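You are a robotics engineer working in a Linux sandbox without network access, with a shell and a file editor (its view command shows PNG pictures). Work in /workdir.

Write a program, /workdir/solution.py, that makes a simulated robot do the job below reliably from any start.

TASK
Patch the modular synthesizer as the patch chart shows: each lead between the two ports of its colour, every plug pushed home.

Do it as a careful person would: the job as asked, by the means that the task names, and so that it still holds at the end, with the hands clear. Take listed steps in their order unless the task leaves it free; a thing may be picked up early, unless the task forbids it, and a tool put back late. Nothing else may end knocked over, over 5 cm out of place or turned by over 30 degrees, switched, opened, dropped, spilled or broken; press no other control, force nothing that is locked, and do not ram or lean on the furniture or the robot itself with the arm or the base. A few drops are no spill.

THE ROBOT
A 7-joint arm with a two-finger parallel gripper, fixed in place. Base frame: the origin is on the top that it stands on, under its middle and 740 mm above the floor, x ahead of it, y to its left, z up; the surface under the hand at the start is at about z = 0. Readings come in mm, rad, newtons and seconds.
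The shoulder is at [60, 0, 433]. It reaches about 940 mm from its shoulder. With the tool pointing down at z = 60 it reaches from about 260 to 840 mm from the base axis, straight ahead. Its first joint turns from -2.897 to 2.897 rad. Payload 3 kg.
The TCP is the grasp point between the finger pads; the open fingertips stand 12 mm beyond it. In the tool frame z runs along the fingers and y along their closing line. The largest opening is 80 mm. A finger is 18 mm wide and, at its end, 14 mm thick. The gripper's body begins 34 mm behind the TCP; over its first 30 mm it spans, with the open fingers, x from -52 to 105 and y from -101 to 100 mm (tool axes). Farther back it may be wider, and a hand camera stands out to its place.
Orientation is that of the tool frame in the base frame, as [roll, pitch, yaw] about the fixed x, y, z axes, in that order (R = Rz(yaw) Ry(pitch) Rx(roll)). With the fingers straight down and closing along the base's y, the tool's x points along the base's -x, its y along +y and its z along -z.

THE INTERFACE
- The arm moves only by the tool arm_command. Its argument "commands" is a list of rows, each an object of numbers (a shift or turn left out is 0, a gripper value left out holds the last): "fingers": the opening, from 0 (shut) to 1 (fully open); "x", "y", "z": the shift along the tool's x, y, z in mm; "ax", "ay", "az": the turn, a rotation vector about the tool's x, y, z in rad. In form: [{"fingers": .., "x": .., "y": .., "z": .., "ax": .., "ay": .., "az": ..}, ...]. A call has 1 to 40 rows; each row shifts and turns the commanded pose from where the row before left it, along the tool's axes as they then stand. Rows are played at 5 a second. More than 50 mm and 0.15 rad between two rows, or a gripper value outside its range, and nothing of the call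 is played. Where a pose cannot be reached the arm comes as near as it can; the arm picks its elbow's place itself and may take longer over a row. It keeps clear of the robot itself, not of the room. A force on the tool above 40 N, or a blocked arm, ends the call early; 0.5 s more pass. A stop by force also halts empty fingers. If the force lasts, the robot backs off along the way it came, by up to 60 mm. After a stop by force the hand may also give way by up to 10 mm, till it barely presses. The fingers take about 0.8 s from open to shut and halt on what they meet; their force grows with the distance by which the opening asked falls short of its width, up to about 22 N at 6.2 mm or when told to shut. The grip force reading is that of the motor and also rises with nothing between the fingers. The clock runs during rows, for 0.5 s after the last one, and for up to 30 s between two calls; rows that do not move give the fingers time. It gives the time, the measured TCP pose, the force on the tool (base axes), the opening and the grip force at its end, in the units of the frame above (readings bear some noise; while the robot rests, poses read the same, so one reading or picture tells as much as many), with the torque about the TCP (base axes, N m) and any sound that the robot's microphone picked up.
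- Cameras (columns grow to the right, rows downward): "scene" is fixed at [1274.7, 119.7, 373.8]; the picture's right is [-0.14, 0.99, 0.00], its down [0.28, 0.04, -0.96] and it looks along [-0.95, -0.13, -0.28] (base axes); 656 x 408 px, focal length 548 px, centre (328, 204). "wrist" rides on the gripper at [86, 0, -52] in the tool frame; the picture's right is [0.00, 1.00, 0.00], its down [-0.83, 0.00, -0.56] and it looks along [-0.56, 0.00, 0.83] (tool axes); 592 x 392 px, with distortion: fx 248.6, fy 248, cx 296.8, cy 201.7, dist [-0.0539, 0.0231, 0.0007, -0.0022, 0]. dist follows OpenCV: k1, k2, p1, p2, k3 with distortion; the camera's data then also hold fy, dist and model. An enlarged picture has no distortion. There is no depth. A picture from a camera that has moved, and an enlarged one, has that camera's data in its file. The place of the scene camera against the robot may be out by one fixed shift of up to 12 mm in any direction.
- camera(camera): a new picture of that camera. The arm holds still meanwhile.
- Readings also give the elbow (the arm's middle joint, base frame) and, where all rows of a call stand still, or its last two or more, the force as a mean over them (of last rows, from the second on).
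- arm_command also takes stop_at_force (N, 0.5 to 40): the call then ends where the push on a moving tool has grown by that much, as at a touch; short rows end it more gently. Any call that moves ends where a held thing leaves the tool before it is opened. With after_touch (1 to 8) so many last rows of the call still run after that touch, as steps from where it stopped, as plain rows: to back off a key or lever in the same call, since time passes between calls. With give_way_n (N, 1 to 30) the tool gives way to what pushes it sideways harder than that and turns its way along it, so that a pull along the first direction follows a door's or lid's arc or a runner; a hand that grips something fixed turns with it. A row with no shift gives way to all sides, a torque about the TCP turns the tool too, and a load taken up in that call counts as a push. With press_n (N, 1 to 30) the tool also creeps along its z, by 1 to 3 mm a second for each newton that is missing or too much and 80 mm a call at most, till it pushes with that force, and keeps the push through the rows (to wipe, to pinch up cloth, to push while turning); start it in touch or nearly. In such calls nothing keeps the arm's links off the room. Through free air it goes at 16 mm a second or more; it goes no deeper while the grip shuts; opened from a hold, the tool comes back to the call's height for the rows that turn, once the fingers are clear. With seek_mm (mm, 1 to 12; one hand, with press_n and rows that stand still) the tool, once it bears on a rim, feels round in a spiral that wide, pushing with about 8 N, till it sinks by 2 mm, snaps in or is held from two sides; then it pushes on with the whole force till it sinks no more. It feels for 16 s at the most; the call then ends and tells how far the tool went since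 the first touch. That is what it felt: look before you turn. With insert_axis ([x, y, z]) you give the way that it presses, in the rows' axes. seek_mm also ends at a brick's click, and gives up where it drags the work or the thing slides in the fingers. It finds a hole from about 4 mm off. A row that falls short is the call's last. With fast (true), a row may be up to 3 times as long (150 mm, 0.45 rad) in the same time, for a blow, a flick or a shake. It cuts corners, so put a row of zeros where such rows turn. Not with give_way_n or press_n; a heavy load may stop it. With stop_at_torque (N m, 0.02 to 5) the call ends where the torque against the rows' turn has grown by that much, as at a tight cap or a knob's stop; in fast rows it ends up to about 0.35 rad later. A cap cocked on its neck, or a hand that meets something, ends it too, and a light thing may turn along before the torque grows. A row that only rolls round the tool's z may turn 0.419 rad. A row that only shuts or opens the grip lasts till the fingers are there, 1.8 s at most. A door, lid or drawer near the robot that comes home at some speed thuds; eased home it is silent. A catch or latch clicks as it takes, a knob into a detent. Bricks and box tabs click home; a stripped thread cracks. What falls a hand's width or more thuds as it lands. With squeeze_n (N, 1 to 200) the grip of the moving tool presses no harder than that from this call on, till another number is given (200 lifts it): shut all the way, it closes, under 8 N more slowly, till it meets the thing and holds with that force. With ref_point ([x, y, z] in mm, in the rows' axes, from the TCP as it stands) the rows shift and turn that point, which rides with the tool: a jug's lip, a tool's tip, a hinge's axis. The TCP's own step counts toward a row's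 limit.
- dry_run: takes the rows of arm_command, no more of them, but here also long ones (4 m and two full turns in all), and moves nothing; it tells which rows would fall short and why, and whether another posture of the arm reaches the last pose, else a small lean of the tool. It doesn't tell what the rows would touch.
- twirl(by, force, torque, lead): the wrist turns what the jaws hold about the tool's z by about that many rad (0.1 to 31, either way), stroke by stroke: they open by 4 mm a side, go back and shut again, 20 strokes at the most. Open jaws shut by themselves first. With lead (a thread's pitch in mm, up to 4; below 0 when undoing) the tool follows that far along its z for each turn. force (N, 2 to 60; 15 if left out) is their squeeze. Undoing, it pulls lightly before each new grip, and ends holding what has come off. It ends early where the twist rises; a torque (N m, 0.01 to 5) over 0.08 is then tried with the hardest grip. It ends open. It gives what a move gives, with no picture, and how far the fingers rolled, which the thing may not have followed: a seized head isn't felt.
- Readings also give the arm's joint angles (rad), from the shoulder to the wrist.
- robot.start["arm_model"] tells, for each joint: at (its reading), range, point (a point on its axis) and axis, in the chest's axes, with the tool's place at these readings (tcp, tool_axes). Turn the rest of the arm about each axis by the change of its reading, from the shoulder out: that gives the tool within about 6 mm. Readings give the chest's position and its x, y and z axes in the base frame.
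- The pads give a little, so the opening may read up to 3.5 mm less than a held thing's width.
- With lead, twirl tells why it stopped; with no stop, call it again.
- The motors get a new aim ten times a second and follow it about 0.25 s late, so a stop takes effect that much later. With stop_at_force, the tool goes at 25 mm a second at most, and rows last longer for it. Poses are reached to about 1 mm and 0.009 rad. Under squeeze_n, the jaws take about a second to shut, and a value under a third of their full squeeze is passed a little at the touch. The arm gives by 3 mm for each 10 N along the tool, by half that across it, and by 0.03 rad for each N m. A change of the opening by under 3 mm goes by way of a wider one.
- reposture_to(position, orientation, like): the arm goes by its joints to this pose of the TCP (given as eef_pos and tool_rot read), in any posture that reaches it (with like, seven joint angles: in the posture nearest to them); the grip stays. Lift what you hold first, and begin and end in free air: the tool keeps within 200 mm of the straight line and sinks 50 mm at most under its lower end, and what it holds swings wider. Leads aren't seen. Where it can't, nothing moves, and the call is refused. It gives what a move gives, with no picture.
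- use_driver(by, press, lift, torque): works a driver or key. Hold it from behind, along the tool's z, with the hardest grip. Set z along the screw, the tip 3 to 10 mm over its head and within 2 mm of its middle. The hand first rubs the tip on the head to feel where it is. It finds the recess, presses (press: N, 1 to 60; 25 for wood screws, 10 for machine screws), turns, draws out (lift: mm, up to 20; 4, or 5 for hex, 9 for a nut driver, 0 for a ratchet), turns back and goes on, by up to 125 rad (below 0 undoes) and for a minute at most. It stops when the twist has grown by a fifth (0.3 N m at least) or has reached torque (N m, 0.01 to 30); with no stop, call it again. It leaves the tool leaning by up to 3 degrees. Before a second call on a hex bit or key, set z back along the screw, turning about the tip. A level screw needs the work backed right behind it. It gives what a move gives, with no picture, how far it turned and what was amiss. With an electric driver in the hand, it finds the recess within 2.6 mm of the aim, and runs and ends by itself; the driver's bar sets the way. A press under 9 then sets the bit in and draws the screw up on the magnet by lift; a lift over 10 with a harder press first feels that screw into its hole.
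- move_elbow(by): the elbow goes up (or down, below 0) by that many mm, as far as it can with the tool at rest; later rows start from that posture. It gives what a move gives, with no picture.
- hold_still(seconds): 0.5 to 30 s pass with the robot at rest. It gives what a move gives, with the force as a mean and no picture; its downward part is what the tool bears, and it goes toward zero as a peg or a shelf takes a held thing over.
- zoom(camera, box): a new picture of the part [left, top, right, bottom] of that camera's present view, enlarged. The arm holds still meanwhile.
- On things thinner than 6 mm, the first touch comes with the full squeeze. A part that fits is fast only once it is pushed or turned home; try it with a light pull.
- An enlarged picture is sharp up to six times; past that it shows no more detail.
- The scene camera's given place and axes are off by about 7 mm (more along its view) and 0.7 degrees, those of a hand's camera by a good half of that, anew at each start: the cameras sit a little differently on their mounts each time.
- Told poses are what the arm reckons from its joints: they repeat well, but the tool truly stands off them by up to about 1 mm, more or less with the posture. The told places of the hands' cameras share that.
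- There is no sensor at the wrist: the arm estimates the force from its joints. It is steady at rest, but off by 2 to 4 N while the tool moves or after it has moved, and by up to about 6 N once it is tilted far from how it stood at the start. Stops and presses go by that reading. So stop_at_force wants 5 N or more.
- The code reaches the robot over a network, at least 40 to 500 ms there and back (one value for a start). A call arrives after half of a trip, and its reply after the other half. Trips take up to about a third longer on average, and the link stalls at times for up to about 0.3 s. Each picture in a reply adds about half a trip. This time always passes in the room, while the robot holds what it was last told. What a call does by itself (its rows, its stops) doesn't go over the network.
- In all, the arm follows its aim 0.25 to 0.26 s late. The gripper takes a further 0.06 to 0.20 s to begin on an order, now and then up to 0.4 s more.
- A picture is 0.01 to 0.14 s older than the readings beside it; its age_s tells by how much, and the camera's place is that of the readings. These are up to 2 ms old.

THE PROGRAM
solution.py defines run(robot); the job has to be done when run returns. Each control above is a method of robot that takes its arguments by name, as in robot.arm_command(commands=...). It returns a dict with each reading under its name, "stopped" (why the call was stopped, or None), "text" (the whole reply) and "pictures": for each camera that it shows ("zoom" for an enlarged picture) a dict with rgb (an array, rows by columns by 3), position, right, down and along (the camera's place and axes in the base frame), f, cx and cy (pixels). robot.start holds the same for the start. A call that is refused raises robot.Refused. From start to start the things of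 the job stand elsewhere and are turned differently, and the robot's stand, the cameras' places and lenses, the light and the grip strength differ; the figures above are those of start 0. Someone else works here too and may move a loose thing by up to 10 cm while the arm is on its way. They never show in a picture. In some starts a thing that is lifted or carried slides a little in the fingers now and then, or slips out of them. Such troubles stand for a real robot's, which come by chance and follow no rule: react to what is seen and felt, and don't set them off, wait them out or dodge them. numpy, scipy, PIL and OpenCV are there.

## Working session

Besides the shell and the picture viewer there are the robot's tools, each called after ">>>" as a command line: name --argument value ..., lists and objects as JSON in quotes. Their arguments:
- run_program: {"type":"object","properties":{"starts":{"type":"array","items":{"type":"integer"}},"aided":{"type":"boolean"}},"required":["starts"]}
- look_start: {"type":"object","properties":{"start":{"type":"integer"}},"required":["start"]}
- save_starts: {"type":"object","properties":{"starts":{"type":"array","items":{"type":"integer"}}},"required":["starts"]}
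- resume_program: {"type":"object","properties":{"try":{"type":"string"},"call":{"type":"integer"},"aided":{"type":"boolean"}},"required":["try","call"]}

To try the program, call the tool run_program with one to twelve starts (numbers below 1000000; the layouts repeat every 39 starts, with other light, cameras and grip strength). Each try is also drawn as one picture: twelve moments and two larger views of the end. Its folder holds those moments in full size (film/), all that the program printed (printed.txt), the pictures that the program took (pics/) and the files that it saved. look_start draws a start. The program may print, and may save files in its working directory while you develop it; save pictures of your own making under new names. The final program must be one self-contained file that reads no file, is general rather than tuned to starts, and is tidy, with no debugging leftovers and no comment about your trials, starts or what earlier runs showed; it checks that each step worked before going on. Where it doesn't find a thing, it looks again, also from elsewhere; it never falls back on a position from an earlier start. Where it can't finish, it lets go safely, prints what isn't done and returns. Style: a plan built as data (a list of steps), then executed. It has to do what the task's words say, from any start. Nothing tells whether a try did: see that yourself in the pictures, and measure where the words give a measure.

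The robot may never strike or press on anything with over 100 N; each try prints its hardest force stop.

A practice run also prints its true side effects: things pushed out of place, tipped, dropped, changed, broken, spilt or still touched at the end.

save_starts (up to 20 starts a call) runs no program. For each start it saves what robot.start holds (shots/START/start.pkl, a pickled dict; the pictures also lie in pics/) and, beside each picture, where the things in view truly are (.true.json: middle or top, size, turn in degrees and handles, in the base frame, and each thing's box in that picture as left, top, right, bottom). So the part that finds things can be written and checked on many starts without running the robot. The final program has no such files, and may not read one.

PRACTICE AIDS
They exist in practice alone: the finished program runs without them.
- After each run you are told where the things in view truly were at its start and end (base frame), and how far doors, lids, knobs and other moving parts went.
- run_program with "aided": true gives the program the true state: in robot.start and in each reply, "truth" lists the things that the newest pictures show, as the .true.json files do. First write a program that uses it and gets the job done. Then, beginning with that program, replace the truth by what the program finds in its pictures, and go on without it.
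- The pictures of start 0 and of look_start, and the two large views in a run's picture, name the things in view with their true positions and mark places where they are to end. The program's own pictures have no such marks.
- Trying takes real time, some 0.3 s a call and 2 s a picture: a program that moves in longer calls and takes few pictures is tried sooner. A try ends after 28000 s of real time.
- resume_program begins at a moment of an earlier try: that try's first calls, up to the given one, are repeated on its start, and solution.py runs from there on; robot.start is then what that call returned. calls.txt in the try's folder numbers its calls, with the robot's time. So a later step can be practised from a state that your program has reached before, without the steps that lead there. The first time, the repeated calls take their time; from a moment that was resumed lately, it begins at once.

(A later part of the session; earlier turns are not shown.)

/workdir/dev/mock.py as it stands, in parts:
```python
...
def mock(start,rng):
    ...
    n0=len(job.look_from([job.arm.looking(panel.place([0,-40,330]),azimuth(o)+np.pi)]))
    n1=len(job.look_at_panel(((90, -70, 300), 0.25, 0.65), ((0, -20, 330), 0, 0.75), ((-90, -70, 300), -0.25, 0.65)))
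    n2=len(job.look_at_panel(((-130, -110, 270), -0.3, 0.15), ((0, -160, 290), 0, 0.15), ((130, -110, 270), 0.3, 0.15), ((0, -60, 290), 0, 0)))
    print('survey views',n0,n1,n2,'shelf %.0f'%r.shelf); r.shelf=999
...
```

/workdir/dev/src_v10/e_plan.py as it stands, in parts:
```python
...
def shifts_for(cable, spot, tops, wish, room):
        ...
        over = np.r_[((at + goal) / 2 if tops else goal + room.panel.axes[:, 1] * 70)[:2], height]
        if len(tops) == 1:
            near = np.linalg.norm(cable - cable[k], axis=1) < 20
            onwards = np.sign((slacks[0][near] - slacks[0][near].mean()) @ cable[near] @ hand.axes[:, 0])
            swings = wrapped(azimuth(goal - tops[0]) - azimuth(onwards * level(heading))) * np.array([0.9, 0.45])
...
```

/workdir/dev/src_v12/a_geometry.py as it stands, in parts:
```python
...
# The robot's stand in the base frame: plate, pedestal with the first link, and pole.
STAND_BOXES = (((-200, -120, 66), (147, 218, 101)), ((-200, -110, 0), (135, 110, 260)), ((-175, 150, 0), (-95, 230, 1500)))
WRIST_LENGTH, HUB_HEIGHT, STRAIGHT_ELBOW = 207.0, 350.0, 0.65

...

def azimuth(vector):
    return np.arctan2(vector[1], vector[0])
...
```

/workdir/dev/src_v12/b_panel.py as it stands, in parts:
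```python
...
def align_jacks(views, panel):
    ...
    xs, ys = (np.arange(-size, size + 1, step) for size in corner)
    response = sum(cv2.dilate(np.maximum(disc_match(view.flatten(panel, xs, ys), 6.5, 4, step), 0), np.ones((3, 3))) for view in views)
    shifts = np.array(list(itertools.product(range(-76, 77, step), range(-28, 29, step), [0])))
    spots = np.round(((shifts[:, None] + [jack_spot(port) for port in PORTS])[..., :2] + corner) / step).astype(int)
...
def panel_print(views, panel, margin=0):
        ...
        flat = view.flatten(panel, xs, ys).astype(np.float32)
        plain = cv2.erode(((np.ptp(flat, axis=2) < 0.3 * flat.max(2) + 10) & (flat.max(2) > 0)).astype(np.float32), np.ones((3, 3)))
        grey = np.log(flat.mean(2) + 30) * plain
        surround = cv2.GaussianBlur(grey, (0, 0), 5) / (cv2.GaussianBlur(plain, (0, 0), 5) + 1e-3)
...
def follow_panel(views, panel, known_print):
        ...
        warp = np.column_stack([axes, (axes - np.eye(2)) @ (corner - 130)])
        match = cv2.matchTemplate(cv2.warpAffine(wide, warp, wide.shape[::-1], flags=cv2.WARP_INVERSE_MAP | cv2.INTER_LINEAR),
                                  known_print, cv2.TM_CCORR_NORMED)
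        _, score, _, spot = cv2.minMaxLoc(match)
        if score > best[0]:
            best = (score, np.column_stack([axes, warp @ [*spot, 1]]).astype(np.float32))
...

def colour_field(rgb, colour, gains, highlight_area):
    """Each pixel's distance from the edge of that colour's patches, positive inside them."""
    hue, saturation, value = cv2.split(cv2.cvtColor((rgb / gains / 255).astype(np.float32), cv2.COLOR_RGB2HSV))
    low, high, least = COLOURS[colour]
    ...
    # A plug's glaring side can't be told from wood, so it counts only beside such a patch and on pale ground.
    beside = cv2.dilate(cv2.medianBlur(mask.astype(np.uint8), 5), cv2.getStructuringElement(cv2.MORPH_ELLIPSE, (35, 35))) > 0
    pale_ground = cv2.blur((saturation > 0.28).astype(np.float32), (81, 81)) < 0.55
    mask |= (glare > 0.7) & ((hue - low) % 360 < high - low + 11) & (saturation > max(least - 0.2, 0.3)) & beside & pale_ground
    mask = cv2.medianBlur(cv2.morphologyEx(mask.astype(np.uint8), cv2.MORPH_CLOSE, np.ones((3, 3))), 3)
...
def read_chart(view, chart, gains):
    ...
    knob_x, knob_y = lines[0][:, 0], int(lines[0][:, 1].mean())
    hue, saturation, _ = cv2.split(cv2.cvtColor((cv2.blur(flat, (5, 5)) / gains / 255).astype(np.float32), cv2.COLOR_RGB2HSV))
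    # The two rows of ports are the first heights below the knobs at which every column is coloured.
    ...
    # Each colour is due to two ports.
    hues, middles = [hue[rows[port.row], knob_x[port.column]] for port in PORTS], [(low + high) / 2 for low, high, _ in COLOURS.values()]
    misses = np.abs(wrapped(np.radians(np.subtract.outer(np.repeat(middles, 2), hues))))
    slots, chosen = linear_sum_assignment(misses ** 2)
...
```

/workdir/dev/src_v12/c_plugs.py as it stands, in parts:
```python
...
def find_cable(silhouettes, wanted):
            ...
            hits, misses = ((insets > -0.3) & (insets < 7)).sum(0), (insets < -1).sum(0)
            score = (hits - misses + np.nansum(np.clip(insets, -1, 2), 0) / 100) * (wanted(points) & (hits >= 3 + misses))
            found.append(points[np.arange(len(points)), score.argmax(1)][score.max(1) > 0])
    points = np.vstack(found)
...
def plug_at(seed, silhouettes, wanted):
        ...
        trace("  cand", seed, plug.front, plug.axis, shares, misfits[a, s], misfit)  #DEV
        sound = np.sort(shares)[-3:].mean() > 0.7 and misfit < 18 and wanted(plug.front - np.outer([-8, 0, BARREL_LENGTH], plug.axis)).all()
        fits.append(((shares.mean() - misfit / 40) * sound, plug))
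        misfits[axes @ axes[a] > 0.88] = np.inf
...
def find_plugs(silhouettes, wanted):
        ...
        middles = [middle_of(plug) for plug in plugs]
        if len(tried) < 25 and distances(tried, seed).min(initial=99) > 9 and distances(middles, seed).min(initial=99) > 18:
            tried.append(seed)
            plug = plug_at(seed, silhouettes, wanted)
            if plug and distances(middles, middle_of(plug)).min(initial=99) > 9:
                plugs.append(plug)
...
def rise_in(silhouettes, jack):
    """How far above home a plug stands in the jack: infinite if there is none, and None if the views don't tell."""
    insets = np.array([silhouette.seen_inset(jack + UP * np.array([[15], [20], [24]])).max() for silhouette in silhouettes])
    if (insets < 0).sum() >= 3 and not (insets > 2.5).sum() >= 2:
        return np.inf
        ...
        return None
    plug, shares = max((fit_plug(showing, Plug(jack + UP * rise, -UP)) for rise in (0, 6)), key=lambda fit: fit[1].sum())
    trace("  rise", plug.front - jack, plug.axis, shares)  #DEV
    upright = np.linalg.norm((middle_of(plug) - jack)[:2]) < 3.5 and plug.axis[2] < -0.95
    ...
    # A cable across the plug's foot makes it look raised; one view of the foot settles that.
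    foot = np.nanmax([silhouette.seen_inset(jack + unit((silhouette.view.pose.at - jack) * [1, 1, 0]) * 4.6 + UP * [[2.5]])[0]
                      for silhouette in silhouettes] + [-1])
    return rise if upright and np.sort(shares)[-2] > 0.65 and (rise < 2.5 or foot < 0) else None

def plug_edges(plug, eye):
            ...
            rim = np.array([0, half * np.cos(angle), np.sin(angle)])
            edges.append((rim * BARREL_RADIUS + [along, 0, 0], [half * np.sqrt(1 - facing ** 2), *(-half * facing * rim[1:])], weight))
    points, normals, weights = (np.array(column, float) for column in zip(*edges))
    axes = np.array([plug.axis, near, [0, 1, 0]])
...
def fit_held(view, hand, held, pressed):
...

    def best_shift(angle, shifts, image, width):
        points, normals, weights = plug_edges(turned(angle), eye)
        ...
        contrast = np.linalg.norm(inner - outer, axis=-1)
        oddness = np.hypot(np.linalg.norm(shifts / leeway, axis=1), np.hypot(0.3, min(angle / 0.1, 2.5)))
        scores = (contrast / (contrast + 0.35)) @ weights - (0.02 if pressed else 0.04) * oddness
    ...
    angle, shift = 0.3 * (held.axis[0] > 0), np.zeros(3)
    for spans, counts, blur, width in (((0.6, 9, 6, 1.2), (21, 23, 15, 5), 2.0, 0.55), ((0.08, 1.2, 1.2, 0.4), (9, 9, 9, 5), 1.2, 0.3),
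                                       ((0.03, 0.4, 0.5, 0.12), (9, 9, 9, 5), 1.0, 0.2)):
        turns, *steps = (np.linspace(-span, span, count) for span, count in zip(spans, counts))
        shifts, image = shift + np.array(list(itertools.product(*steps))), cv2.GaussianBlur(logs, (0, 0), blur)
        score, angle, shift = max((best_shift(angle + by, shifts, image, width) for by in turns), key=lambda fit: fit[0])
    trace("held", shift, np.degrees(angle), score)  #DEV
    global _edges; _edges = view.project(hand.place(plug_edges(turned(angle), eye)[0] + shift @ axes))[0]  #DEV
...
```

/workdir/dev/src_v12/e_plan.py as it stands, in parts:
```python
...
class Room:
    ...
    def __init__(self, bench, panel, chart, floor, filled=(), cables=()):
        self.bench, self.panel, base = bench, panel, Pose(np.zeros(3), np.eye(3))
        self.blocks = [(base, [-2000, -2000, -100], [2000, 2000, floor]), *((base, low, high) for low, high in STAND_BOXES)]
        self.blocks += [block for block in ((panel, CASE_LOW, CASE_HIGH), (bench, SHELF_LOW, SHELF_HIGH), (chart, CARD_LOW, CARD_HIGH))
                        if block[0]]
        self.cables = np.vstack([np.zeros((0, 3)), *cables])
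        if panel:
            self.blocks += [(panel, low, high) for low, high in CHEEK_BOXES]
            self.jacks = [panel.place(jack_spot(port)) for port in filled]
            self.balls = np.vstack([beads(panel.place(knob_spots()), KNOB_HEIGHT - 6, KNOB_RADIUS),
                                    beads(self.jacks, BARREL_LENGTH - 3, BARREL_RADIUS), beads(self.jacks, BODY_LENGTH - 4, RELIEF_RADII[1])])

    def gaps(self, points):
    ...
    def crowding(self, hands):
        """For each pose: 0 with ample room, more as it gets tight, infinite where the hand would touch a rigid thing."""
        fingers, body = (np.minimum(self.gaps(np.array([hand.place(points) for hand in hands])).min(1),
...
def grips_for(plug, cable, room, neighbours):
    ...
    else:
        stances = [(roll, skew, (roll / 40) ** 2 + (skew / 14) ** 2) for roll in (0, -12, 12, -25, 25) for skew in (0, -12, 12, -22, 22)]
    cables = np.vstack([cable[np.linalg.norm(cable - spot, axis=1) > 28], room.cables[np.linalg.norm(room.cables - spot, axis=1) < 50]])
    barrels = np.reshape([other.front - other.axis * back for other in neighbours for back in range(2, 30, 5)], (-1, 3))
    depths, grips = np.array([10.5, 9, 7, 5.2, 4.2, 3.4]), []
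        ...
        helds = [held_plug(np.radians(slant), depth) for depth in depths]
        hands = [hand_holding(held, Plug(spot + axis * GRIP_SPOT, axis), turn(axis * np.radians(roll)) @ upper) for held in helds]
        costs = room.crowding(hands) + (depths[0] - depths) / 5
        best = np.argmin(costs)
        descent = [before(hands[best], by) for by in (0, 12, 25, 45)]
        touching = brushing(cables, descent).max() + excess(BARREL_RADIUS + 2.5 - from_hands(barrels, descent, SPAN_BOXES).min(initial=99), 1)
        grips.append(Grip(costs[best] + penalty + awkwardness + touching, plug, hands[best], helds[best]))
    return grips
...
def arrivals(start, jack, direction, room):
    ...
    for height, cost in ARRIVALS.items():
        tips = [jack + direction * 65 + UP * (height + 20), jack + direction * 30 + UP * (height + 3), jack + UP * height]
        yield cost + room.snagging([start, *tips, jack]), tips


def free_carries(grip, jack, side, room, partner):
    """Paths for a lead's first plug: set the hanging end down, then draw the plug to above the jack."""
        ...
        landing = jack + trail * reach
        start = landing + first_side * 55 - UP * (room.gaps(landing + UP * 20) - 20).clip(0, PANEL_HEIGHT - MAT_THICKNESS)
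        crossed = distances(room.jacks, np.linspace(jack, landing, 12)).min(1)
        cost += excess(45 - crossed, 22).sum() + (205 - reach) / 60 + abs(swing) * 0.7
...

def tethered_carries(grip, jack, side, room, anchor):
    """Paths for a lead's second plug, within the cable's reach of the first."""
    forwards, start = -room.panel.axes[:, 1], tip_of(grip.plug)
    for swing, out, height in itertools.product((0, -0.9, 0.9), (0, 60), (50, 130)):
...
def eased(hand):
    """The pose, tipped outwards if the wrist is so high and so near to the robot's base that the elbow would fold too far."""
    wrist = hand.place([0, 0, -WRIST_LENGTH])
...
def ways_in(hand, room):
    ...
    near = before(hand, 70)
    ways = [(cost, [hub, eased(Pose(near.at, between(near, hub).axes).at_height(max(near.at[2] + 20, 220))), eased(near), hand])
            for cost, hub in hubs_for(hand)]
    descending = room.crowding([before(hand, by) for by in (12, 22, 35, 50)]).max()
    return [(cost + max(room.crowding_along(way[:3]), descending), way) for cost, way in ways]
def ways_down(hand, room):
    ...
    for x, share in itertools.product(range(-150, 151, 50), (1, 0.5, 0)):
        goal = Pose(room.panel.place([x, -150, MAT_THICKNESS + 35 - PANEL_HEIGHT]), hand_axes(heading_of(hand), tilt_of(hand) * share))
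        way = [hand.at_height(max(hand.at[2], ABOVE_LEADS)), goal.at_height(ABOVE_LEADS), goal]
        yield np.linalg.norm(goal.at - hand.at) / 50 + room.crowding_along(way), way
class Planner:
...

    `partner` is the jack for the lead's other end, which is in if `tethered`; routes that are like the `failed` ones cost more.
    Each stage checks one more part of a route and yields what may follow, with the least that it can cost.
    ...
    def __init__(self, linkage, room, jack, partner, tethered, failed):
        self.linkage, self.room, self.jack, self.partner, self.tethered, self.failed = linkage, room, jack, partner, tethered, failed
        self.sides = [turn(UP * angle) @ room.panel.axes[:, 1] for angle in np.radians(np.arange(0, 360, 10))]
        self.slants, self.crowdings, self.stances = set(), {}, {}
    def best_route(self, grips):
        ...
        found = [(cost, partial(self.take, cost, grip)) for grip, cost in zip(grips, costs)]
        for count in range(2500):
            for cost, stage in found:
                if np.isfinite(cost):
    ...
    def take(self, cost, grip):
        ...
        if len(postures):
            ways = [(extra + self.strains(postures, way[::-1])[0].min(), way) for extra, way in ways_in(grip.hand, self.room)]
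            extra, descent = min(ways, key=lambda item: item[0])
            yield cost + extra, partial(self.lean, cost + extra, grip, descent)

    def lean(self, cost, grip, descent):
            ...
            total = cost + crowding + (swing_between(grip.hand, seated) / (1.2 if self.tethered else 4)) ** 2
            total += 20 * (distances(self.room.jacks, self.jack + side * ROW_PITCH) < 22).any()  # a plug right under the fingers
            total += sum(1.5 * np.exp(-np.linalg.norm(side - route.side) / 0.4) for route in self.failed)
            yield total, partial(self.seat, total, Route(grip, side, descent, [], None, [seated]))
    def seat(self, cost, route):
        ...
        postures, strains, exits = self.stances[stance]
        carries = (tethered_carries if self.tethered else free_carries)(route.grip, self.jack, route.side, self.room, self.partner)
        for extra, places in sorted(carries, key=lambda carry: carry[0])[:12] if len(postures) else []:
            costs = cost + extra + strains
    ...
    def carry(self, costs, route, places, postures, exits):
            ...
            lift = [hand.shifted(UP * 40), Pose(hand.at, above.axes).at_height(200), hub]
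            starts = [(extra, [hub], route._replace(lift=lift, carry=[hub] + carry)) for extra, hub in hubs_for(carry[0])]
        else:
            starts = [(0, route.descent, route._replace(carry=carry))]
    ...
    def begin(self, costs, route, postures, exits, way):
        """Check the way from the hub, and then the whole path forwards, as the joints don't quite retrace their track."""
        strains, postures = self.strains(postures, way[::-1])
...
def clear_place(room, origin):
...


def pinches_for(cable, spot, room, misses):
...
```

```bash
cd /workdir; cp -r src dev/src_v13a; cat > /tmp/e.py <<'E'
exec(open('dev/ed.py').read())
edit('src/a_geometry.py',
('''STAND_BOXES = (((-200, -120, 66), (147, 218, 101)), ((-200, -110, 0), (135, 110, 260)), ((-175, 150, 0), (-95, 230, 1500)))''',
'''STAND_BOXES = (((-200, -120, 66), (147, 218, 101)), ((-200, -110, 0), (135, 110, 260)),
               ((-175, 150, 0), (-95, 230, 1500)))'''),
('''def azimuth(vector):''','''def cheapest(options):
    """The best of some pairs of a cost and a choice."""
    return min(options, key=lambda option: option[0])


def azimuth(vector):'''))
edit('src/b_panel.py',
('''    response = sum(cv2.dilate(np.maximum(disc_match(view.flatten(panel, xs, ys), 6.5, 4, step), 0), np.ones((3, 3))) for view in views)
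''','''    matches = [disc_match(view.flatten(panel, xs, ys), 6.5, 4, step) for view in views]
    response = sum(cv2.dilate(np.maximum(match, 0), np.ones((3, 3))) for match in matches)
'''),
('''        plain = cv2.erode(((np.ptp(flat, axis=2) < 0.3 * flat.max(2) + 10) & (flat.max(2) > 0)).astype(np.float32), np.ones((3, 3)))
''','''        plain = (np.ptp(flat, axis=2) < 0.3 * flat.max(2) + 10) & (flat.max(2) > 0)
        plain = cv2.erode(plain.astype(np.float32), np.ones((3, 3)))
'''),
('''        match = cv2.matchTemplate(cv2.warpAffine(wide, warp, wide.shape[::-1], flags=cv2.WARP_INVERSE_MAP | cv2.INTER_LINEAR),
                                  known_print, cv2.TM_CCORR_NORMED)
        _, score, _, spot = cv2.minMaxLoc(match)
''','''        turned = cv2.warpAffine(wide, warp, wide.shape[::-1], flags=cv2.WARP_INVERSE_MAP | cv2.INTER_LINEAR)
        _, score, _, spot = cv2.minMaxLoc(cv2.matchTemplate(turned, known_print, cv2.TM_CCORR_NORMED))
'''),
('''def colour_field(rgb, colour, gains, highlight_area):''','''def balanced_hsv(rgb, gains):
    return cv2.split(cv2.cvtColor((rgb / gains / 255).astype(np.float32), cv2.COLOR_RGB2HSV))


def colour_field(rgb, colour, gains, highlight_area):'''),
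('''    hue, saturation, value = cv2.split(cv2.cvtColor((rgb / gains / 255).astype(np.float32), cv2.COLOR_RGB2HSV))''','''    hue, saturation, value = balanced_hsv(rgb, gains)'''),
('''    beside = cv2.dilate(cv2.medianBlur(mask.astype(np.uint8), 5), cv2.getStructuringElement(cv2.MORPH_ELLIPSE, (35, 35))) > 0
''','''    glaring = (glare > 0.7) & ((hue - low) % 360 < high - low + 11) & (saturation > max(least - 0.2, 0.3))
    disc = cv2.getStructuringElement(cv2.MORPH_ELLIPSE, (35, 35))
    beside = cv2.dilate(cv2.medianBlur(mask.astype(np.uint8), 5), disc) > 0
'''),
('''    mask |= (glare > 0.7) & ((hue - low) % 360 < high - low + 11) & (saturation > max(least - 0.2, 0.3)) & beside & pale_ground''','''    mask |= glaring & beside & pale_ground'''),
('''    hue, saturation, _ = cv2.split(cv2.cvtColor((cv2.blur(flat, (5, 5)) / gains / 255).astype(np.float32), cv2.COLOR_RGB2HSV))''','''    hue, saturation, _ = balanced_hsv(cv2.blur(flat, (5, 5)), gains)'''),
('''    hues, middles = [hue[rows[port.row], knob_x[port.column]] for port in PORTS], [(low + high) / 2 for low, high, _ in COLOURS.values()]
''','''    hues = [hue[rows[port.row], knob_x[port.column]] for port in PORTS]
    middles = [(low + high) / 2 for low, high, _ in COLOURS.values()]
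'''))
edit('src/c_plugs.py',
('''            score = (hits - misses + np.nansum(np.clip(insets, -1, 2), 0) / 100) * (wanted(points) & (hits >= 3 + misses))
''','''            score = hits - misses + np.nansum(np.clip(insets, -1, 2), 0) / 100
            score *= wanted(points) & (hits >= 3 + misses)
'''),
('''        sound = np.sort(shares)[-3:].mean() > 0.7 and misfit < 18 and wanted(plug.front - np.outer([-8, 0, BARREL_LENGTH], plug.axis)).all()
''','''        spine = plug.front - np.outer([-8, 0, BARREL_LENGTH], plug.axis)
        sound = np.sort(shares)[-3:].mean() > 0.7 and misfit < 18 and wanted(spine).all()
'''),
('''        if len(tried) < 25 and distances(tried, seed).min(initial=99) > 9 and distances(middles, seed).min(initial=99) > 18:
''','''        fresh = (distances(tried, seed) > 9).all() and (distances(middles, seed) > 18).all()
        if fresh and len(tried) < 25:
'''),
('''            if plug and distances(middles, middle_of(plug)).min(initial=99) > 9:''','''            if plug and (distances(middles, middle_of(plug)) > 9).all():'''),
('''    insets = np.array([silhouette.seen_inset(jack + UP * np.array([[15], [20], [24]])).max() for silhouette in silhouettes])
''','''    barrel = jack + np.outer([15, 20, 24], UP)
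    insets = np.array([silhouette.seen_inset(barrel).max() for silhouette in silhouettes])
'''),
('''    plug, shares = max((fit_plug(showing, Plug(jack + UP * rise, -UP)) for rise in (0, 6)), key=lambda fit: fit[1].sum())
''','''    fits = [fit_plug(showing, Plug(jack + UP * rise, -UP)) for rise in (0, 6)]
    plug, shares = max(fits, key=lambda fit: fit[1].sum())
'''),
('''    foot = np.nanmax([silhouette.seen_inset(jack + unit((silhouette.view.pose.at - jack) * [1, 1, 0]) * 4.6 + UP * [[2.5]])[0]
                      for silhouette in silhouettes] + [-1])
''','''    feet = [jack + level(azimuth(silhouette.view.pose.at - jack)) * 4.6 + UP * 2.5 for silhouette in silhouettes]
    foot = np.nanmax([silhouette.seen_inset([spot])[0] for silhouette, spot in zip(silhouettes, feet)] + [-1])
'''),
('''            edges.append((rim * BARREL_RADIUS + [along, 0, 0], [half * np.sqrt(1 - facing ** 2), *(-half * facing * rim[1:])], weight))
''','''            outwards = half * np.r_[np.sqrt(1 - facing ** 2), -facing * rim[1:]]
            edges.append((rim * BARREL_RADIUS + [along, 0, 0], outwards, weight))
'''),
(('    def best_shift(angle','        oddness ='),'''    def sample(image, points):
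        pixels = view.project(hand.place(points))[0].astype(np.float32)
        return cv2.remap(image, pixels[..., 0], pixels[..., 1], cv2.INTER_LINEAR, borderMode=cv2.BORDER_REPLICATE)

    def best_shift(angle, shifts, image, width):
        points, normals, weights = plug_edges(turned(angle), eye)
        inner, outer = (sample(image, points + normals * side * width + (shifts @ axes)[:, None]) for side in (-1, 1))
        contrast = np.linalg.norm(inner - outer, axis=-1)
'''),
('''    for spans, counts, blur, width in (((0.6, 9, 6, 1.2), (21, 23, 15, 5), 2.0, 0.55), ((0.08, 1.2, 1.2, 0.4), (9, 9, 9, 5), 1.2, 0.3),
''','''    for spans, counts, blur, width in (((0.6, 9, 6, 1.2), (21, 23, 15, 5), 2.0, 0.55),
                                       ((0.08, 1.2, 1.2, 0.4), (9, 9, 9, 5), 1.2, 0.3),
'''),
('''        score, angle, shift = max((best_shift(angle + by, shifts, image, width) for by in turns), key=lambda fit: fit[0])
''','''        fits = [best_shift(angle + by, shifts, image, width) for by in turns]
        score, angle, shift = max(fits, key=lambda fit: fit[0])
'''))
edit('src/d_arm.py',
('''    return axes_from(level(heading) * np.sin(tilt) - UP * np.cos(tilt), level(heading) * np.cos(tilt) + UP * np.sin(tilt))
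''','''    ahead = level(heading)
    return axes_from(ahead * np.sin(tilt) - UP * np.cos(tilt), ahead * np.cos(tilt) + UP * np.sin(tilt))
'''),
('''    return [(abs(swing) / 2 + tilted / 4, hub_for(hand, swing, tilted)) for swing in (0, -0.8, 0.8) for tilted in (False, True)]
''','''    return [(abs(swing) / 2 + tilted / 4, hub_for(hand, swing, tilted))
            for swing in (0, -0.8, 0.8) for tilted in (False, True)]
'''),
('''        swing = turn_of(goal.axes @ start.axes.T)
        count = np.ceil(max(np.linalg.norm(goal.at - start.at) / step, np.linalg.norm(swing) / min(0.14, step / 180), 1))
''','''        angle = np.linalg.norm(turn_of(goal.axes @ start.axes.T))
        count = np.ceil(max(np.linalg.norm(goal.at - start.at) / step, angle / min(0.14, step / 180), 1))
'''),
(('    # Balls round the links','    def __init__(self, start):'),'''    # Balls round the links. Each is a blend of upper arm, elbow, wrist and flange,
    # shifts along the elbow's and the wrist's axis, and a radius.
    BALLS = np.array([[1, 0, 0, 0, 0, 0, 70], [0, 1, 0, 0, -55, 0, 80], [0, 1, 0, 0, 55, 0, 80],
                      [0, 0.7, 0.3, 0, 0, 0, 65], [0, 0.45, 0.55, 0, 0, 45, 65], [0, 0.2, 0.8, 0, 0, 75, 50],
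                      [0, 0, 1, 0, 0, 75, 58], [0, 0, 1, 0, 0, 0, 58], [0, 0, 0.5, 0.5, 0, 0, 60]])

'''),
('''  # the same, with the shoulder turned round''','''  # the shoulder turned round'''),
('''        balls, radii = self.BALLS[:, :4] @ points[:, [2, 3, 5, 6]] + self.BALLS[:, 4:6] @ directions[:, [3, 5]], self.BALLS[:, 6]
''','''        balls = self.BALLS[:, :4] @ points[:, [2, 3, 5, 6]] + self.BALLS[:, 4:6] @ directions[:, [3, 5]]
        radii = self.BALLS[:, 6]
'''),
(('    def ways_between(self','        midway = (start'),'''    def ways_between(self, start, goal):
        """Lists of postures to stop at on the way, lest the tool swing far out or the upper arm lean far back."""
        if np.linalg.norm(self.strays([start, goal])[1], axis=1).max() < 80:
            yield []
        else:
            even, (low, high) = np.linspace(start, goal, 4)[1:3].ravel(), np.tile(self.limits.T, 2)
            bounds = np.minimum(low + 0.1, even - 0.01), np.maximum(high - 0.1, even + 0.01)
            fit = least_squares(lambda x: np.r_[self.strays([start, x[:7], x[7:], goal])[1].ravel() / 200, x - even],
                                even, bounds=bounds, max_nfev=12)
            yield [fit.x[:7], fit.x[7:]]
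'''),
('''        return Pose(np.array(self.state["eef_pos"], float), Rotation.from_euler("xyz", self.state["tool_rot"]).as_matrix())
''','''        axes = Rotation.from_euler("xyz", self.state["tool_rot"]).as_matrix()
        return Pose(np.array(self.state["eef_pos"], float), axes)
'''),
('''        rows = [dict(zip(("x", "y", "z", "ax", "ay", "az"), map(float, np.r_[move.at, turn_of(move.axes)]))) for move in moves]
''','''        rows = [dict(zip(("x", "y", "z", "ax", "ay", "az"), np.r_[move.at, turn_of(move.axes)].tolist()))
                for move in moves]
'''),
('''"""Go through the poses among the leads. Where one catches on the hand, go back the same way and try higher up."""''','''"""Go through the poses among the leads. If one catches on the hand, go back the same way and try higher up."""'''),
('''        try:
            stopped = self.note(self.robot.reposture_to(position=pose.at.tolist(), like=like.tolist(),
                                                        orientation=Rotation.from_matrix(pose.axes).as_euler("xyz").tolist()))
''','''        angles = Rotation.from_matrix(pose.axes).as_euler("xyz")
        try:
            reply = self.robot.reposture_to(position=pose.at.tolist(), orientation=angles.tolist(), like=like.tolist())
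'''),
('''        trace("  reposture", like,''','''        stopped = self.note(reply)
        trace("  reposture", like,'''),
('''"""Go to the hub that a path begins with, in the posture that makes the path easiest; tells whether there is one.''','''"""Go to the hub that a path begins with, in the posture that makes it easiest; tells whether there is one.'''),
('''                if (costs[k] + strain / 2 < self.strain(path, room) and all(pose.at[2] > ABOVE_LEADS + 40 for pose in poses)
''','''                if (costs[k] + strain / 2 < self.strain(path, room)
                        and all(pose.at[2] > ABOVE_LEADS + 40 for pose in poses)
'''),
('''"""Creep straight down, feel that far round for a hole and push into it; tells whether it sank, and whether it snapped."""''','''"""Creep down, feel that far round for a hole and push into it; tells whether it sank and whether it snapped."""'''),
('''insert_axis=[float(v) for v in -self.pose.axes[2]])''','''insert_axis=(-self.pose.axes[2]).tolist())'''),
('''box=[float(v) for v in np.r_[middle - half, middle + half]])''','''box=np.r_[middle - half, middle + half].tolist())'''),
)
edit('src/e_plan.py',
(('        self.blocks = [(base, [-2000','        self.cables = np.vstack'),'''        blocks = [(base, [-2000, -2000, -100], [2000, 2000, floor]), *((base, *box) for box in STAND_BOXES),
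                  (panel, CASE_LOW, CASE_HIGH), *((panel, *box) for box in CHEEK_BOXES),
                  (bench, SHELF_LOW, SHELF_HIGH), (chart, CARD_LOW, CARD_HIGH)]
        self.blocks = [(frame, low, high) for frame, low, high in blocks if frame]
'''),
('''            self.blocks += [(panel, low, high) for low, high in CHEEK_BOXES]
''',''),
('''BARREL_RADIUS), beads(self.jacks, BODY_LENGTH - 4''','''BARREL_RADIUS),
                                    beads(self.jacks, BODY_LENGTH - 4'''),
('''infinite where the hand would touch a rigid thing."""''','''infinite if the hand touches a rigid thing."""'''),
('''        stances = [(roll, skew, (roll / 40) ** 2 + (skew / 14) ** 2) for roll in (0, -12, 12, -25, 25) for skew in (0, -12, 12, -22, 22)]
''','''        stances = [(roll, skew, (roll / 40) ** 2 + (skew / 14) ** 2)
                   for roll in (0, -12, 12, -25, 25) for skew in (0, -12, 12, -22, 22)]
'''),
('''> 28], room.cables[''','''> 28],
                        room.cables['''),
('''        hands = [hand_holding(held, Plug(spot + axis * GRIP_SPOT, axis), turn(axis * np.radians(roll)) @ upper) for held in helds]
''','''        turned, side = Plug(spot + axis * GRIP_SPOT, axis), turn(axis * np.radians(roll)) @ upper
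        hands = [hand_holding(held, turned, side) for held in helds]
'''),
('''        touching = brushing(cables, descent).max() + excess(BARREL_RADIUS + 2.5 - from_hands(barrels, descent, SPAN_BOXES).min(initial=99), 1)
''','''        gap = from_hands(barrels, descent, SPAN_BOXES).min(initial=99) - BARREL_RADIUS
        touching = brushing(cables, descent).max() + excess(2.5 - gap, 1)
'''),
('''        tips = [jack + direction * 65 + UP * (height + 20), jack + direction * 30 + UP * (height + 3), jack + UP * height]
''','''        tips = [jack + direction * out + UP * (height + higher) for out, higher in ((65, 20), (30, 3), (0, 0))]
'''),
('''def free_carries(grip, jack, side, room, partner):''','''def free_carries(jack, side, room, partner):'''),
('''        start = landing + first_side * 55 - UP * (room.gaps(landing + UP * 20) - 20).clip(0, PANEL_HEIGHT - MAT_THICKNESS)
''','''        drop = (room.gaps(landing + UP * 20) - 20).clip(0, PANEL_HEIGHT - MAT_THICKNESS)
        start = landing + first_side * 55 - UP * drop
'''),
('''def tethered_carries(grip, jack, side, room, anchor):''','''def tethered_carries(plug, jack, side, room, anchor):'''),
('''-room.panel.axes[:, 1], tip_of(grip.plug)''','''-room.panel.axes[:, 1], tip_of(plug)'''),
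('''"""The pose, tipped outwards if the wrist is so high and so near to the robot's base that the elbow would fold too far."""''','''"""The pose, tipped outwards if the wrist is so near to the robot's shoulder that the elbow would fold too far."""'''),
('''    ways = [(cost, [hub, eased(Pose(near.at, between(near, hub).axes).at_height(max(near.at[2] + 20, 220))), eased(near), hand])
            for cost, hub in hubs_for(hand)]
''','''    above = near.at_height(max(near.at[2] + 20, 220)).at
    ways = [(cost, [hub, eased(Pose(above, between(near, hub).axes)), eased(near), hand])
            for cost, hub in hubs_for(hand)]
'''),
('''        goal = Pose(room.panel.place([x, -150, MAT_THICKNESS + 35 - PANEL_HEIGHT]), hand_axes(heading_of(hand), tilt_of(hand) * share))
''','''        place = room.panel.place([x, -150, MAT_THICKNESS + 35 - PANEL_HEIGHT])
        goal = Pose(place, hand_axes(heading_of(hand), tilt_of(hand) * share))
'''),
('''    `partner` is the jack for the lead's other end, which is in if `tethered`; routes that are like the `failed` ones cost more.''','''    `partner` is the jack for the lead's other end, which is in if `tethered`. Routes like the `failed` ones cost more.'''),
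('''        self.linkage, self.room, self.jack, self.partner, self.tethered, self.failed = linkage, room, jack, partner, tethered, failed
''','''        self.linkage, self.room, self.jack = linkage, room, jack
        self.partner, self.tethered, self.failed = partner, tethered, failed
'''),
('''        for count in range(2500):
''','''        count = -1  #DEV
        for _ in range(2500):
            count += 1  #DEV
'''),
('''            ways = [(extra + self.strains(postures, way[::-1])[0].min(), way) for extra, way in ways_in(grip.hand, self.room)]
            extra, descent = min(ways, key=lambda item: item[0])
''','''            extra, descent = cheapest((extra + self.strains(postures, way[::-1])[0].min(), way)
                                      for extra, way in ways_in(grip.hand, self.room))
'''),
('''            total += 20 * (distances(self.room.jacks, self.jack + side * ROW_PITCH) < 22).any()  # a plug right under the fingers
''','''            over_a_plug = (distances(self.room.jacks, self.jack + side * ROW_PITCH) < 22).any()
            total += 20 * over_a_plug
'''),
('''        carries = (tethered_carries if self.tethered else free_carries)(route.grip, self.jack, route.side, self.room, self.partner)
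''','''        carries_for = partial(tethered_carries, route.grip.plug) if self.tethered else free_carries
        carries = carries_for(self.jack, route.side, self.room, self.partner)
'''),
('''carry=[hub] + carry)) for extra, hub in hubs_for(carry[0])]''','''carry=[hub] + carry))
                      for extra, hub in hubs_for(carry[0])]'''),
('''"""Check the way from the hub, and then the whole path forwards, as the joints don't quite retrace their track."""''','''"""Check the way from the hub, then the whole path forwards, as the joints don't quite retrace their track."""'''),
('''    return places[np.argmin(costs + np.linspace(-1.5, 1.5, len(places)) ** 2 + excess(400 - radii, 30) + excess(radii - 680, 30))]
''','''    awkwardness = np.linspace(-1.5, 1.5, len(places)) ** 2 + excess(400 - radii, 30) + excess(radii - 680, 30)
    return places[np.argmin(costs + awkwardness)]
'''),
('''best first: near the spot, with room, and square to it."""''','''best first: near the spot, with room, square to it."""'''),
('''    pinches, lengths, shunned = [], lengths_along(cable, spot), [*(jack + UP * 25 for jack in room.jacks), *misses]
''','''    pinches, lengths, barrels = [], lengths_along(cable, spot), [jack + UP * 25 for jack in room.jacks]
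'''),
('''        if (pieces == pieces[k]).sum() < 8 or (distances(shunned, cable[k])[:, 0] < [35] * len(room.jacks) + [18] * len(misses)).any():
''','''        shunned = (distances(barrels, cable[k]) < 35).any() or (distances(misses, cable[k]) < 18).any()
        if shunned or (pieces == pieces[k]).sum() < 8:
'''),
('''        for heading, tilt in itertools.product(azimuth(direction) + np.arange(8) * np.pi / 4, (0, -0.6, 0.6, -1.1, 1.1)):
            hand = eased(Pose(at, hand_axes(heading, tilt)))
''','''        for swing, tilt in itertools.product(np.arange(8) * np.pi / 4, (0, -0.6, 0.6, -1.1, 1.1)):
            hand = eased(Pose(at, hand_axes(azimuth(direction) + swing, tilt)))
'''),
('''                pinches.append((cost + brushing(others, [hand])[0] + room.crowding([hand, before(hand, 20)]).max(), k, hand))
''','''                cost += brushing(others, [hand])[0] + room.crowding([hand, before(hand, 20)]).max()
                pinches.append((cost, k, hand))
'''),
('''each with a path that moves it towards `wish` as far as its tethers allow.''','''each with a path towards `wish`, as far as its tethers allow.'''),
('''            path = [eased(pose) for pose in (hand.at_height(height), Pose(over, hand_axes(heading + swing / 2, tilt_of(hand) / 3)),
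                                             Pose(goal, hand_axes(heading + swing, 0)))]
''','''            midway = Pose(over, hand_axes(heading + swing / 2, tilt_of(hand) / 3))
            path = [eased(pose) for pose in (hand.at_height(height), midway, Pose(goal, hand_axes(heading + swing, 0)))]
'''),
)
edit('src/f_job.py',
('''TRIES_PER_ROUND, TIME_LIMIT = 5, 2700
''','''TRIES_PER_ROUND, TIME_LIMIT = 5, 2700

# Views of the panel: the camera's place in the panel's frame, and its swing and pitch towards the back.
CHART_VIEWS = (((90, -70, 300), 0.25, 0.65), ((0, -20, 330), 0, 0.75), ((-90, -70, 300), -0.25, 0.65))
JACK_VIEWS = (((-130, -110, 270), -0.3, 0.15), ((0, -160, 290), 0, 0.15), ((130, -110, 270), 0.3, 0.15),
              ((0, -60, 290), 0, 0))
PLUG_VIEWS = (((130, -130, 190), 0.3, 0.55), ((45, -170, 160), 0, 0.75), ((-45, -170, 160), 0, 0.75),
              ((-130, -130, 190), -0.3, 0.55), ((-60, -50, 270), 0, 0.1), ((60, -50, 270), 0, 0.1))
'''),
('''        first, last = (pose if pose.at[2] > HUB_HEIGHT else hub_for(pose, tilted=True) for pose in (poses[0], poses[-1]))
''','''        first, last = (end if end.at[2] > HUB_HEIGHT else hub_for(end, tilted=True) for end in (poses[0], poses[-1]))
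'''),
(('    def look_at_panel(self','        if len(views) < min('),'''    def look_at_panel(self, places, shift=(0, 0, 0)):
        """Views from these places, each given with its swing and pitch, and all shifted by so much."""
        views = self.look_from([self.arm.looking(self.panel.place(np.add(eye, shift)), self.backwards + swing, pitch)
                                for eye, swing, pitch in places])
'''),
('''        y, height, pitch, nearest = (max(local[0, 1], -150) - 25, 215, 0.3, 330) if local[0, 1] < -60 else (-20, 275, 0.05, 365)
''','''        on_mat = local[0, 1] < -60
        y, height, pitch, nearest = (max(local[0, 1], -150) - 25, 215, 0.3, 330) if on_mat else (-20, 275, 0.05, 365)
'''),
('''        radii = np.linalg.norm(self.panel.place([[[x, y - out, 0] for x in xs] for out in (0, 75, 200)])[..., :2], axis=-1)
''','''        lines = self.panel.place([[[x, y - out, 0] for x in xs] for out in (0, 75, 200)])
        radii = np.linalg.norm(lines[..., :2], axis=-1)
'''),
('''        views = self.look_at_panel(*(((x, y - 75 * (k % 2), height + 15 * (k % 2)), 0, pitch + 0.2 * (k % 2)) for k, x in enumerate(xs)))
        return self.take_stock(views)
''','''        return self.take_stock(self.look_at_panel([((x, y - 75 * odd, height + 15 * odd), 0, pitch + 0.2 * odd)
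                                                   for x, odd in zip(xs, itertools.cycle((0, 1)))]))
'''),
('''"""Note where the panel stands and the cables run, and revise which ports are filled where the views leave no doubt."""''','''"""Note where the panel stands, where the cables run and, if the views are clear, which ports are filled."""'''),
('''"""A plug snaps as it goes home and pops as it comes out. Without those sounds, it takes two pushes or two looks."""''','''"""A plug snaps going home and pops coming out. Without those sounds, it takes two pushes or two looks."""'''),
('''                pose = Pose(arm.pose.at, hand_axes(azimuth(arm.pose.at) + np.pi + swing, tilt)).at_height(HUB_HEIGHT + 50)
                matches += map(match_panel, self.look_from([pose]))
''','''                pose = Pose(arm.pose.at, hand_axes(azimuth(arm.pose.at) + np.pi + swing, tilt))
                matches += map(match_panel, self.look_from([pose.at_height(HUB_HEIGHT + 50)]))
'''),
(('        ahead = self.look_at_panel(','        self.panel = align_jacks'),'''        ahead = self.look_at_panel(CHART_VIEWS, (aside, -back, 0))
        down = self.look_at_panel(JACK_VIEWS, (aside, 0, 0))
'''),
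('''"""The lead's loose plugs, and the views of them: first where they are expected, then all about the synthesizer."""''','''"""The lead's loose plugs and the views of them: first where they are expected, then all round the case."""'''),
('''            self.whereabouts[colour] = np.mean([middle_of(plug) for plug in plugs], axis=0) if plugs else self.loose_end(colour)
            if plugs:
                break
''','''            if plugs:
                self.whereabouts[colour] = np.mean([middle_of(plug) for plug in plugs], axis=0)
                break
            self.whereabouts[colour] = self.loose_end(colour)
'''),
('''        arm, (_, plug, hand, held) = self.arm, grip
''','''        """Go down to the plug, check from close by that it is still there, and shut the fingers on its barrel."""
        arm, plug, hand = self.arm, grip.plug, grip.hand
'''),
('''"held", held.front)  #DEV''','''"held", grip.held.front)  #DEV'''),
('''        hand = Pose(closer.front, axes_from(closer.axis, hand.axes[:, 1])) @ Pose(plug.front, axes_from(plug.axis, hand.axes[:, 1])).inverse() @ hand
''','''        planned, seen = (Pose(front, axes_from(axis, hand.axes[:, 1])) for front, axis in (plug, closer))
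        hand = seen @ planned.inverse() @ hand
'''),
('''            if held.axis @ nominal.axis < 0.96 or not np.isfinite(room.crowding([hand_over(held, aim - UP * 8, side)])[0]):
''','''            if held.axis @ nominal.axis < 0.96 or np.isinf(room.crowding([hand_over(held, aim - UP * 8, side)])[0]):
'''),
('''            if sank and height - arm.pose.at[2] < 3 and 0 < off[2] < 7:  # one that had tipped over in the fingers would have gone on tipping
''','''            firm = height - arm.pose.at[2] < 3  # a plug that had tipped over in the fingers would have gone on tipping
            if sank and firm and 0 < off[2] < 7:
'''),
('''min(ways_in(grip.hand, room), key=lambda way: way[0])''','''cheapest(ways_in(grip.hand, room))'''),
('''        cost, way = min(((cost + self.arm.strain(way, room), way) for cost, way in ways_down(self.arm.pose, room)), key=lambda item: item[0])
''','''        cost, way = cheapest((cost + self.arm.strain(way, room), way) for cost, way in ways_down(self.arm.pose, room))
'''),
('''                if self.clearings[port] % 3 and self.move_off(other, jack, backwards=self.clearings[port] % 3 == 1 + port.row):
''','''                phase = self.clearings[port] % 3
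                if phase and self.move_off(other, jack, backwards=phase == 1 + port.row):
'''),
('''        grips = [grip for plug in plugs for grip in grips_for(plug, cable, room, [other for other in plugs if other is not plug])]
''','''        grips = [grip for plug in plugs
                 for grip in grips_for(plug, cable, room, [other for other in plugs if other is not plug])]
'''),
('''        route = Planner(arm.linkage, room, jack, self.jack(partner), partner in self.filled, self.failed[port]).best_route(grips)
''','''        planner = Planner(arm.linkage, room, jack, self.jack(partner), partner in self.filled, self.failed[port])
        route = planner.best_route(grips)
'''),
('''        ahead = (route.descent, route.lift) if route.lift else (route.descent + route.carry + route.leaving[:1], route.leaving[1:])
        if not arm.prepare(*ahead, room):
''','''        path = route.descent if route.lift else route.descent + route.carry + route.leaving[:1]
        if not arm.prepare(path, route.lift or route.leaving[1:], room):
'''),
('''    def plug_in(self, colour, port):
''','''    def plug_in(self, colour, port):
        """Get a plug of that lead home in the port, whether it lies loose or already stands in the jack."""
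'''),
('''"""Take a patched lead up and back or else forwards, and lay any other anew; tells whether the hand found a way to it."""''','''"""Take a patched lead backwards or forwards, and lay any other anew; tells whether the hand got to it."""'''),
('''        cable, tops = self.cables[colour], [anchor + UP * BODY_LENGTH for anchor in self.anchors(colour)]
''','''        cable, tops = self.cables[colour], self.tops(colour)
'''),
('''        cable, end, tops = self.cables[colour], self.loose_end(colour), [anchor + UP * BODY_LENGTH for anchor in self.anchors(colour)]
''','''        cable, end, tops = self.cables[colour], self.loose_end(colour), self.tops(colour)
'''),
('''tells whether the hand found a way to it."""''','''tells whether the hand got to it."""'''),
('''    def stands_in(self, port):''','''    def tops(self, colour):
        return [anchor + UP * BODY_LENGTH for anchor in self.anchors(colour)]

    def stands_in(self, port):'''),
('''        cable, anchors = self.cables[colour], self.anchors(colour)
''','''        cable, tops = self.cables[colour], self.tops(colour)
'''),
('''        if len(anchors) == 1:
            return cable[np.argmax(lengths_along(cable, anchors[0] + UP * BODY_LENGTH))]
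''','''        if len(tops) == 1:
            return cable[np.argmax(lengths_along(cable, tops[0]))]
'''),
('''            tethers = [(top, CABLE_LENGTH + BODY_LENGTH - BARREL_LENGTH / 2 - lengths_along(cable, end)) for top in tops]
''','''            slack = CABLE_LENGTH + BODY_LENGTH - BARREL_LENGTH / 2 - lengths_along(cable, end)
            tethers = [(top, slack) for top in tops]
'''),
('''"""Let go and rise to a hub. A light pull would drag the synthesizer, so the hand feels its way among the leads."""''','''"""Let go and rise to a hub. A light pull would drag the synthesizer, so the hand feels its way out."""'''),
('''            cost, way = min(((cost + arm.strain(way, room), way) for cost, way in ways_out(start, room)), key=lambda item: item[0])
''','''            cost, way = cheapest((cost + arm.strain(way, room), way) for cost, way in ways_out(start, room))
'''),
('''            way = way if np.isfinite(cost) else [before(start, 20), before(start, 20).shifted(UP * 50)]
            with contextlib.suppress(Setback):
                if start.at[2] >= ABOVE_LEADS - 5 and arm.prepare([way[-1] if np.isfinite(cost) else hub_for(start)] * 2, [], room):
''','''            hub = way[-1] if np.isfinite(cost) else hub_for(start)
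            way = way if np.isfinite(cost) else [before(start, 20), before(start, 20).shifted(UP * 50)]
            with contextlib.suppress(Setback):
                if start.at[2] >= ABOVE_LEADS - 5 and arm.prepare([hub, hub], [], room):
'''),
('''                    arm.move(way[-1], step=35)''','''                    arm.move(hub, step=35)'''),
('''"""Look at every port from the front and from above. A plug that a second look leaves in doubt is to be pushed again."""''','''"""Look at every port from the front and from above. A plug still in doubt at a second look is pushed again."""'''),
(('        self.take_stock(self.look_at_panel(\n','        for port in [port for port, pops'),'''        self.take_stock(self.look_at_panel(PLUG_VIEWS, (25 if doubted else 0, 0, 0)))
'''),
(('    plan = []\n    for colour, ports','    return plan + ['),'''    def rank(port):
        return port.row, port.column if port.row == BACK else np.linalg.norm(job.jack(port))

    plan = []
    for colour in sorted(job.patch, key=lambda colour: max(port[::-1] for port in job.patch[colour]), reverse=True):
        plan += [Step("plug_in", (colour, port)) for port in sorted(job.patch[colour], key=rank, reverse=True)]
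'''),
('''def run(robot):
''','''def run(robot):
    """Survey the bench, then build the plan from the chart and carry it out."""
'''),
)
edit('dev/mock.py',('job.look_at_panel(((90, -70, 300), 0.25, 0.65), ((0, -20, 330), 0, 0.75), ((-90, -70, 300), -0.25, 0.65))','job.look_at_panel(CHART_VIEWS)'),
('job.look_at_panel(((-130, -110, 270), -0.3, 0.15), ((0, -160, 290), 0, 0.15), ((130, -110, 270), 0.3, 0.15), ((0, -60, 290), 0, 0))','job.look_at_panel(JACK_VIEWS)'))
E
python3 /tmp/e.py; dev/build.sh final; python3 dev/lint.py; awk 'length>120' solution.py; cat dev/t34.py; cat dev/t20.py | head -30
```

```text
1923 solution.py
unused global run
unused method Job survey
unused method Job plug_in
unused method Job inspect
undefined set()
longest 120 lines 1923
"""lay_anew on the saved bad lays"""
exec(open('/workdir/dev/replay.py').read())
def trace(*a): pass
bad=pickle.load(open('/workdir/dev/bad.pkl','rb'))
for (run,call),b in bad.items():
    if sys.argv[1:] and '%s:%d'%(run,call) not in sys.argv[1:]: continue
    job=load(run,call); arm=job.arm; L=arm.linkage; job.cables=b['cables']; job.panel=Pose(*b['panel']); plugs=[Plug(*p) for p in b['plugs']]; n=[0]; t=time.time()
    print(run,call,b['colour'],b['port'],*[job.panel.local(middle_of(p)).round() for p in plugs],end=' ')
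    room=job.room(but=b['colour']); port=Port(int(b['port'][0]),'FB'.index(b['port'][1])); (partner,)=set(job.patch[b['colour']])-{port}
    grips=[g for p in plugs for g in grips_for(p,job.cables[b['colour']],room,[o for o in plugs if o is not p]) if g.cost<16]
    if grips: print('ROUTE' if Planner(L,room,job.jack(port),job.jack(partner),partner in job.filled,[]).best_route(grips) else 'noroute','t %.0f'%(time.time()-t),end=' ')
    def prep(first,rest,room):
        path=first+rest; P0=L.postures(first[-1]); P=L.follow(P0,first[::-1])[-1] if len(P0) else P0; c=L.strain(L.follow(P,path),room) if len(P0) else np.array([np.inf]); n[0]+=1
        if np.isfinite(c).any():
            print('->',*[job.panel.local(p.at).round() for p in (first[-1],rest[-2])],'z',(first[-1].axes[:,2]@job.panel.axes).round(1),'sw %.1f'%swing_between(first[-1],rest[-2]),np.sort(c)[:1].round(1),'cr %.1f'%room.crowding_along(first),'n',n[0],'t %.0f'%(time.time()-t),end=''); raise Setback
        return False
    arm.prepare=prep
    with contextlib.suppress(Setback): job.lay_anew(b['colour'],plugs)
    print(flush=True)
"""score fit_held variants against the seek offsets"""
exec(open('/workdir/dev/t18.py').read().split("if __name__")[0])
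def nums(s): return [float(x) for x in re.findall(r'-?\d+\.?\d*(?:e-?\d+)?',s)]
def dataset():
    if os.path.exists('/tmp/held.pkl'): return pickle.load(open('/tmp/held.pkl','rb'))
    data=[]
    for run in [os.path.basename(r) for r in sorted(glob.glob('/workdir/runs/02[24]_*'))]:
        if len(states(run))<2: continue
        job=load(run,states(run)[1]); cases=held_cases(run); k=-1; first=False; rows=[]
        for l in open('/workdir/runs/%s/log.txt'%run):
            if l.startswith('route slant'): lean=np.radians(float(l.split()[6])); first=True
            if l.startswith('held'): k+=1
            if l.startswith('seek') and first and k<len(cases):
                first=False; f,held,hl=cases[k]; old=nums(hl); off=np.array(nums(l)[:3]); side=turn(UP*lean)@[0,1,0]
                eye=job.arm.mount.at; near=unit((eye-held.front-held.axis*((eye-held.front)@held.axis))*[1,0,1]); nw=hand_over(held,np.zeros(3),side).axes@near
                t=old[1]+np.radians(old[3])*31; used=t*(1-0.65*np.exp(-(t/4)**2))
                rows.append([run,f,tuple(held),tuple(job.arm.mount),job.arm.correction,used,off,nw,'True' in l])
        b=np.median([r[6] for r in rows if r[8]],axis=0)
        data+=[r[:6]+[r[5]-(r[6]-b)@r[7],r[8]] for r in rows]
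    pickle.dump(data,open('/tmp/held.pkl','wb')); return data
res=[]
def trace(*a): res.append(a)
def evaluate(name,show=False):
    out=[]
    for run,f,held,mount,corr,used,truth,ok in dataset():
        held=Plug(*held); v=View(pic(f),corr); p,_=fit_held(v,v.told@Pose(*mount).inverse(),held,False); _,s,a,sc=res[-1]
        eye=mount[0]; near=unit((eye-held.front-held.axis*((eye-held.front)@held.axis))*[1,0,1])
        out.append((np.degrees(np.arcsin(held.axis[0])),ok,used,truth,(tip_of(p)-tip_of(held))@near,s[1]+np.radians(a)*31,a,sc))
        if show and (not ok or abs(out[-1][4]-truth)>2): print(run,os.path.basename(f),np.array(out[-1],float))
    o=np.array(out,float)
```

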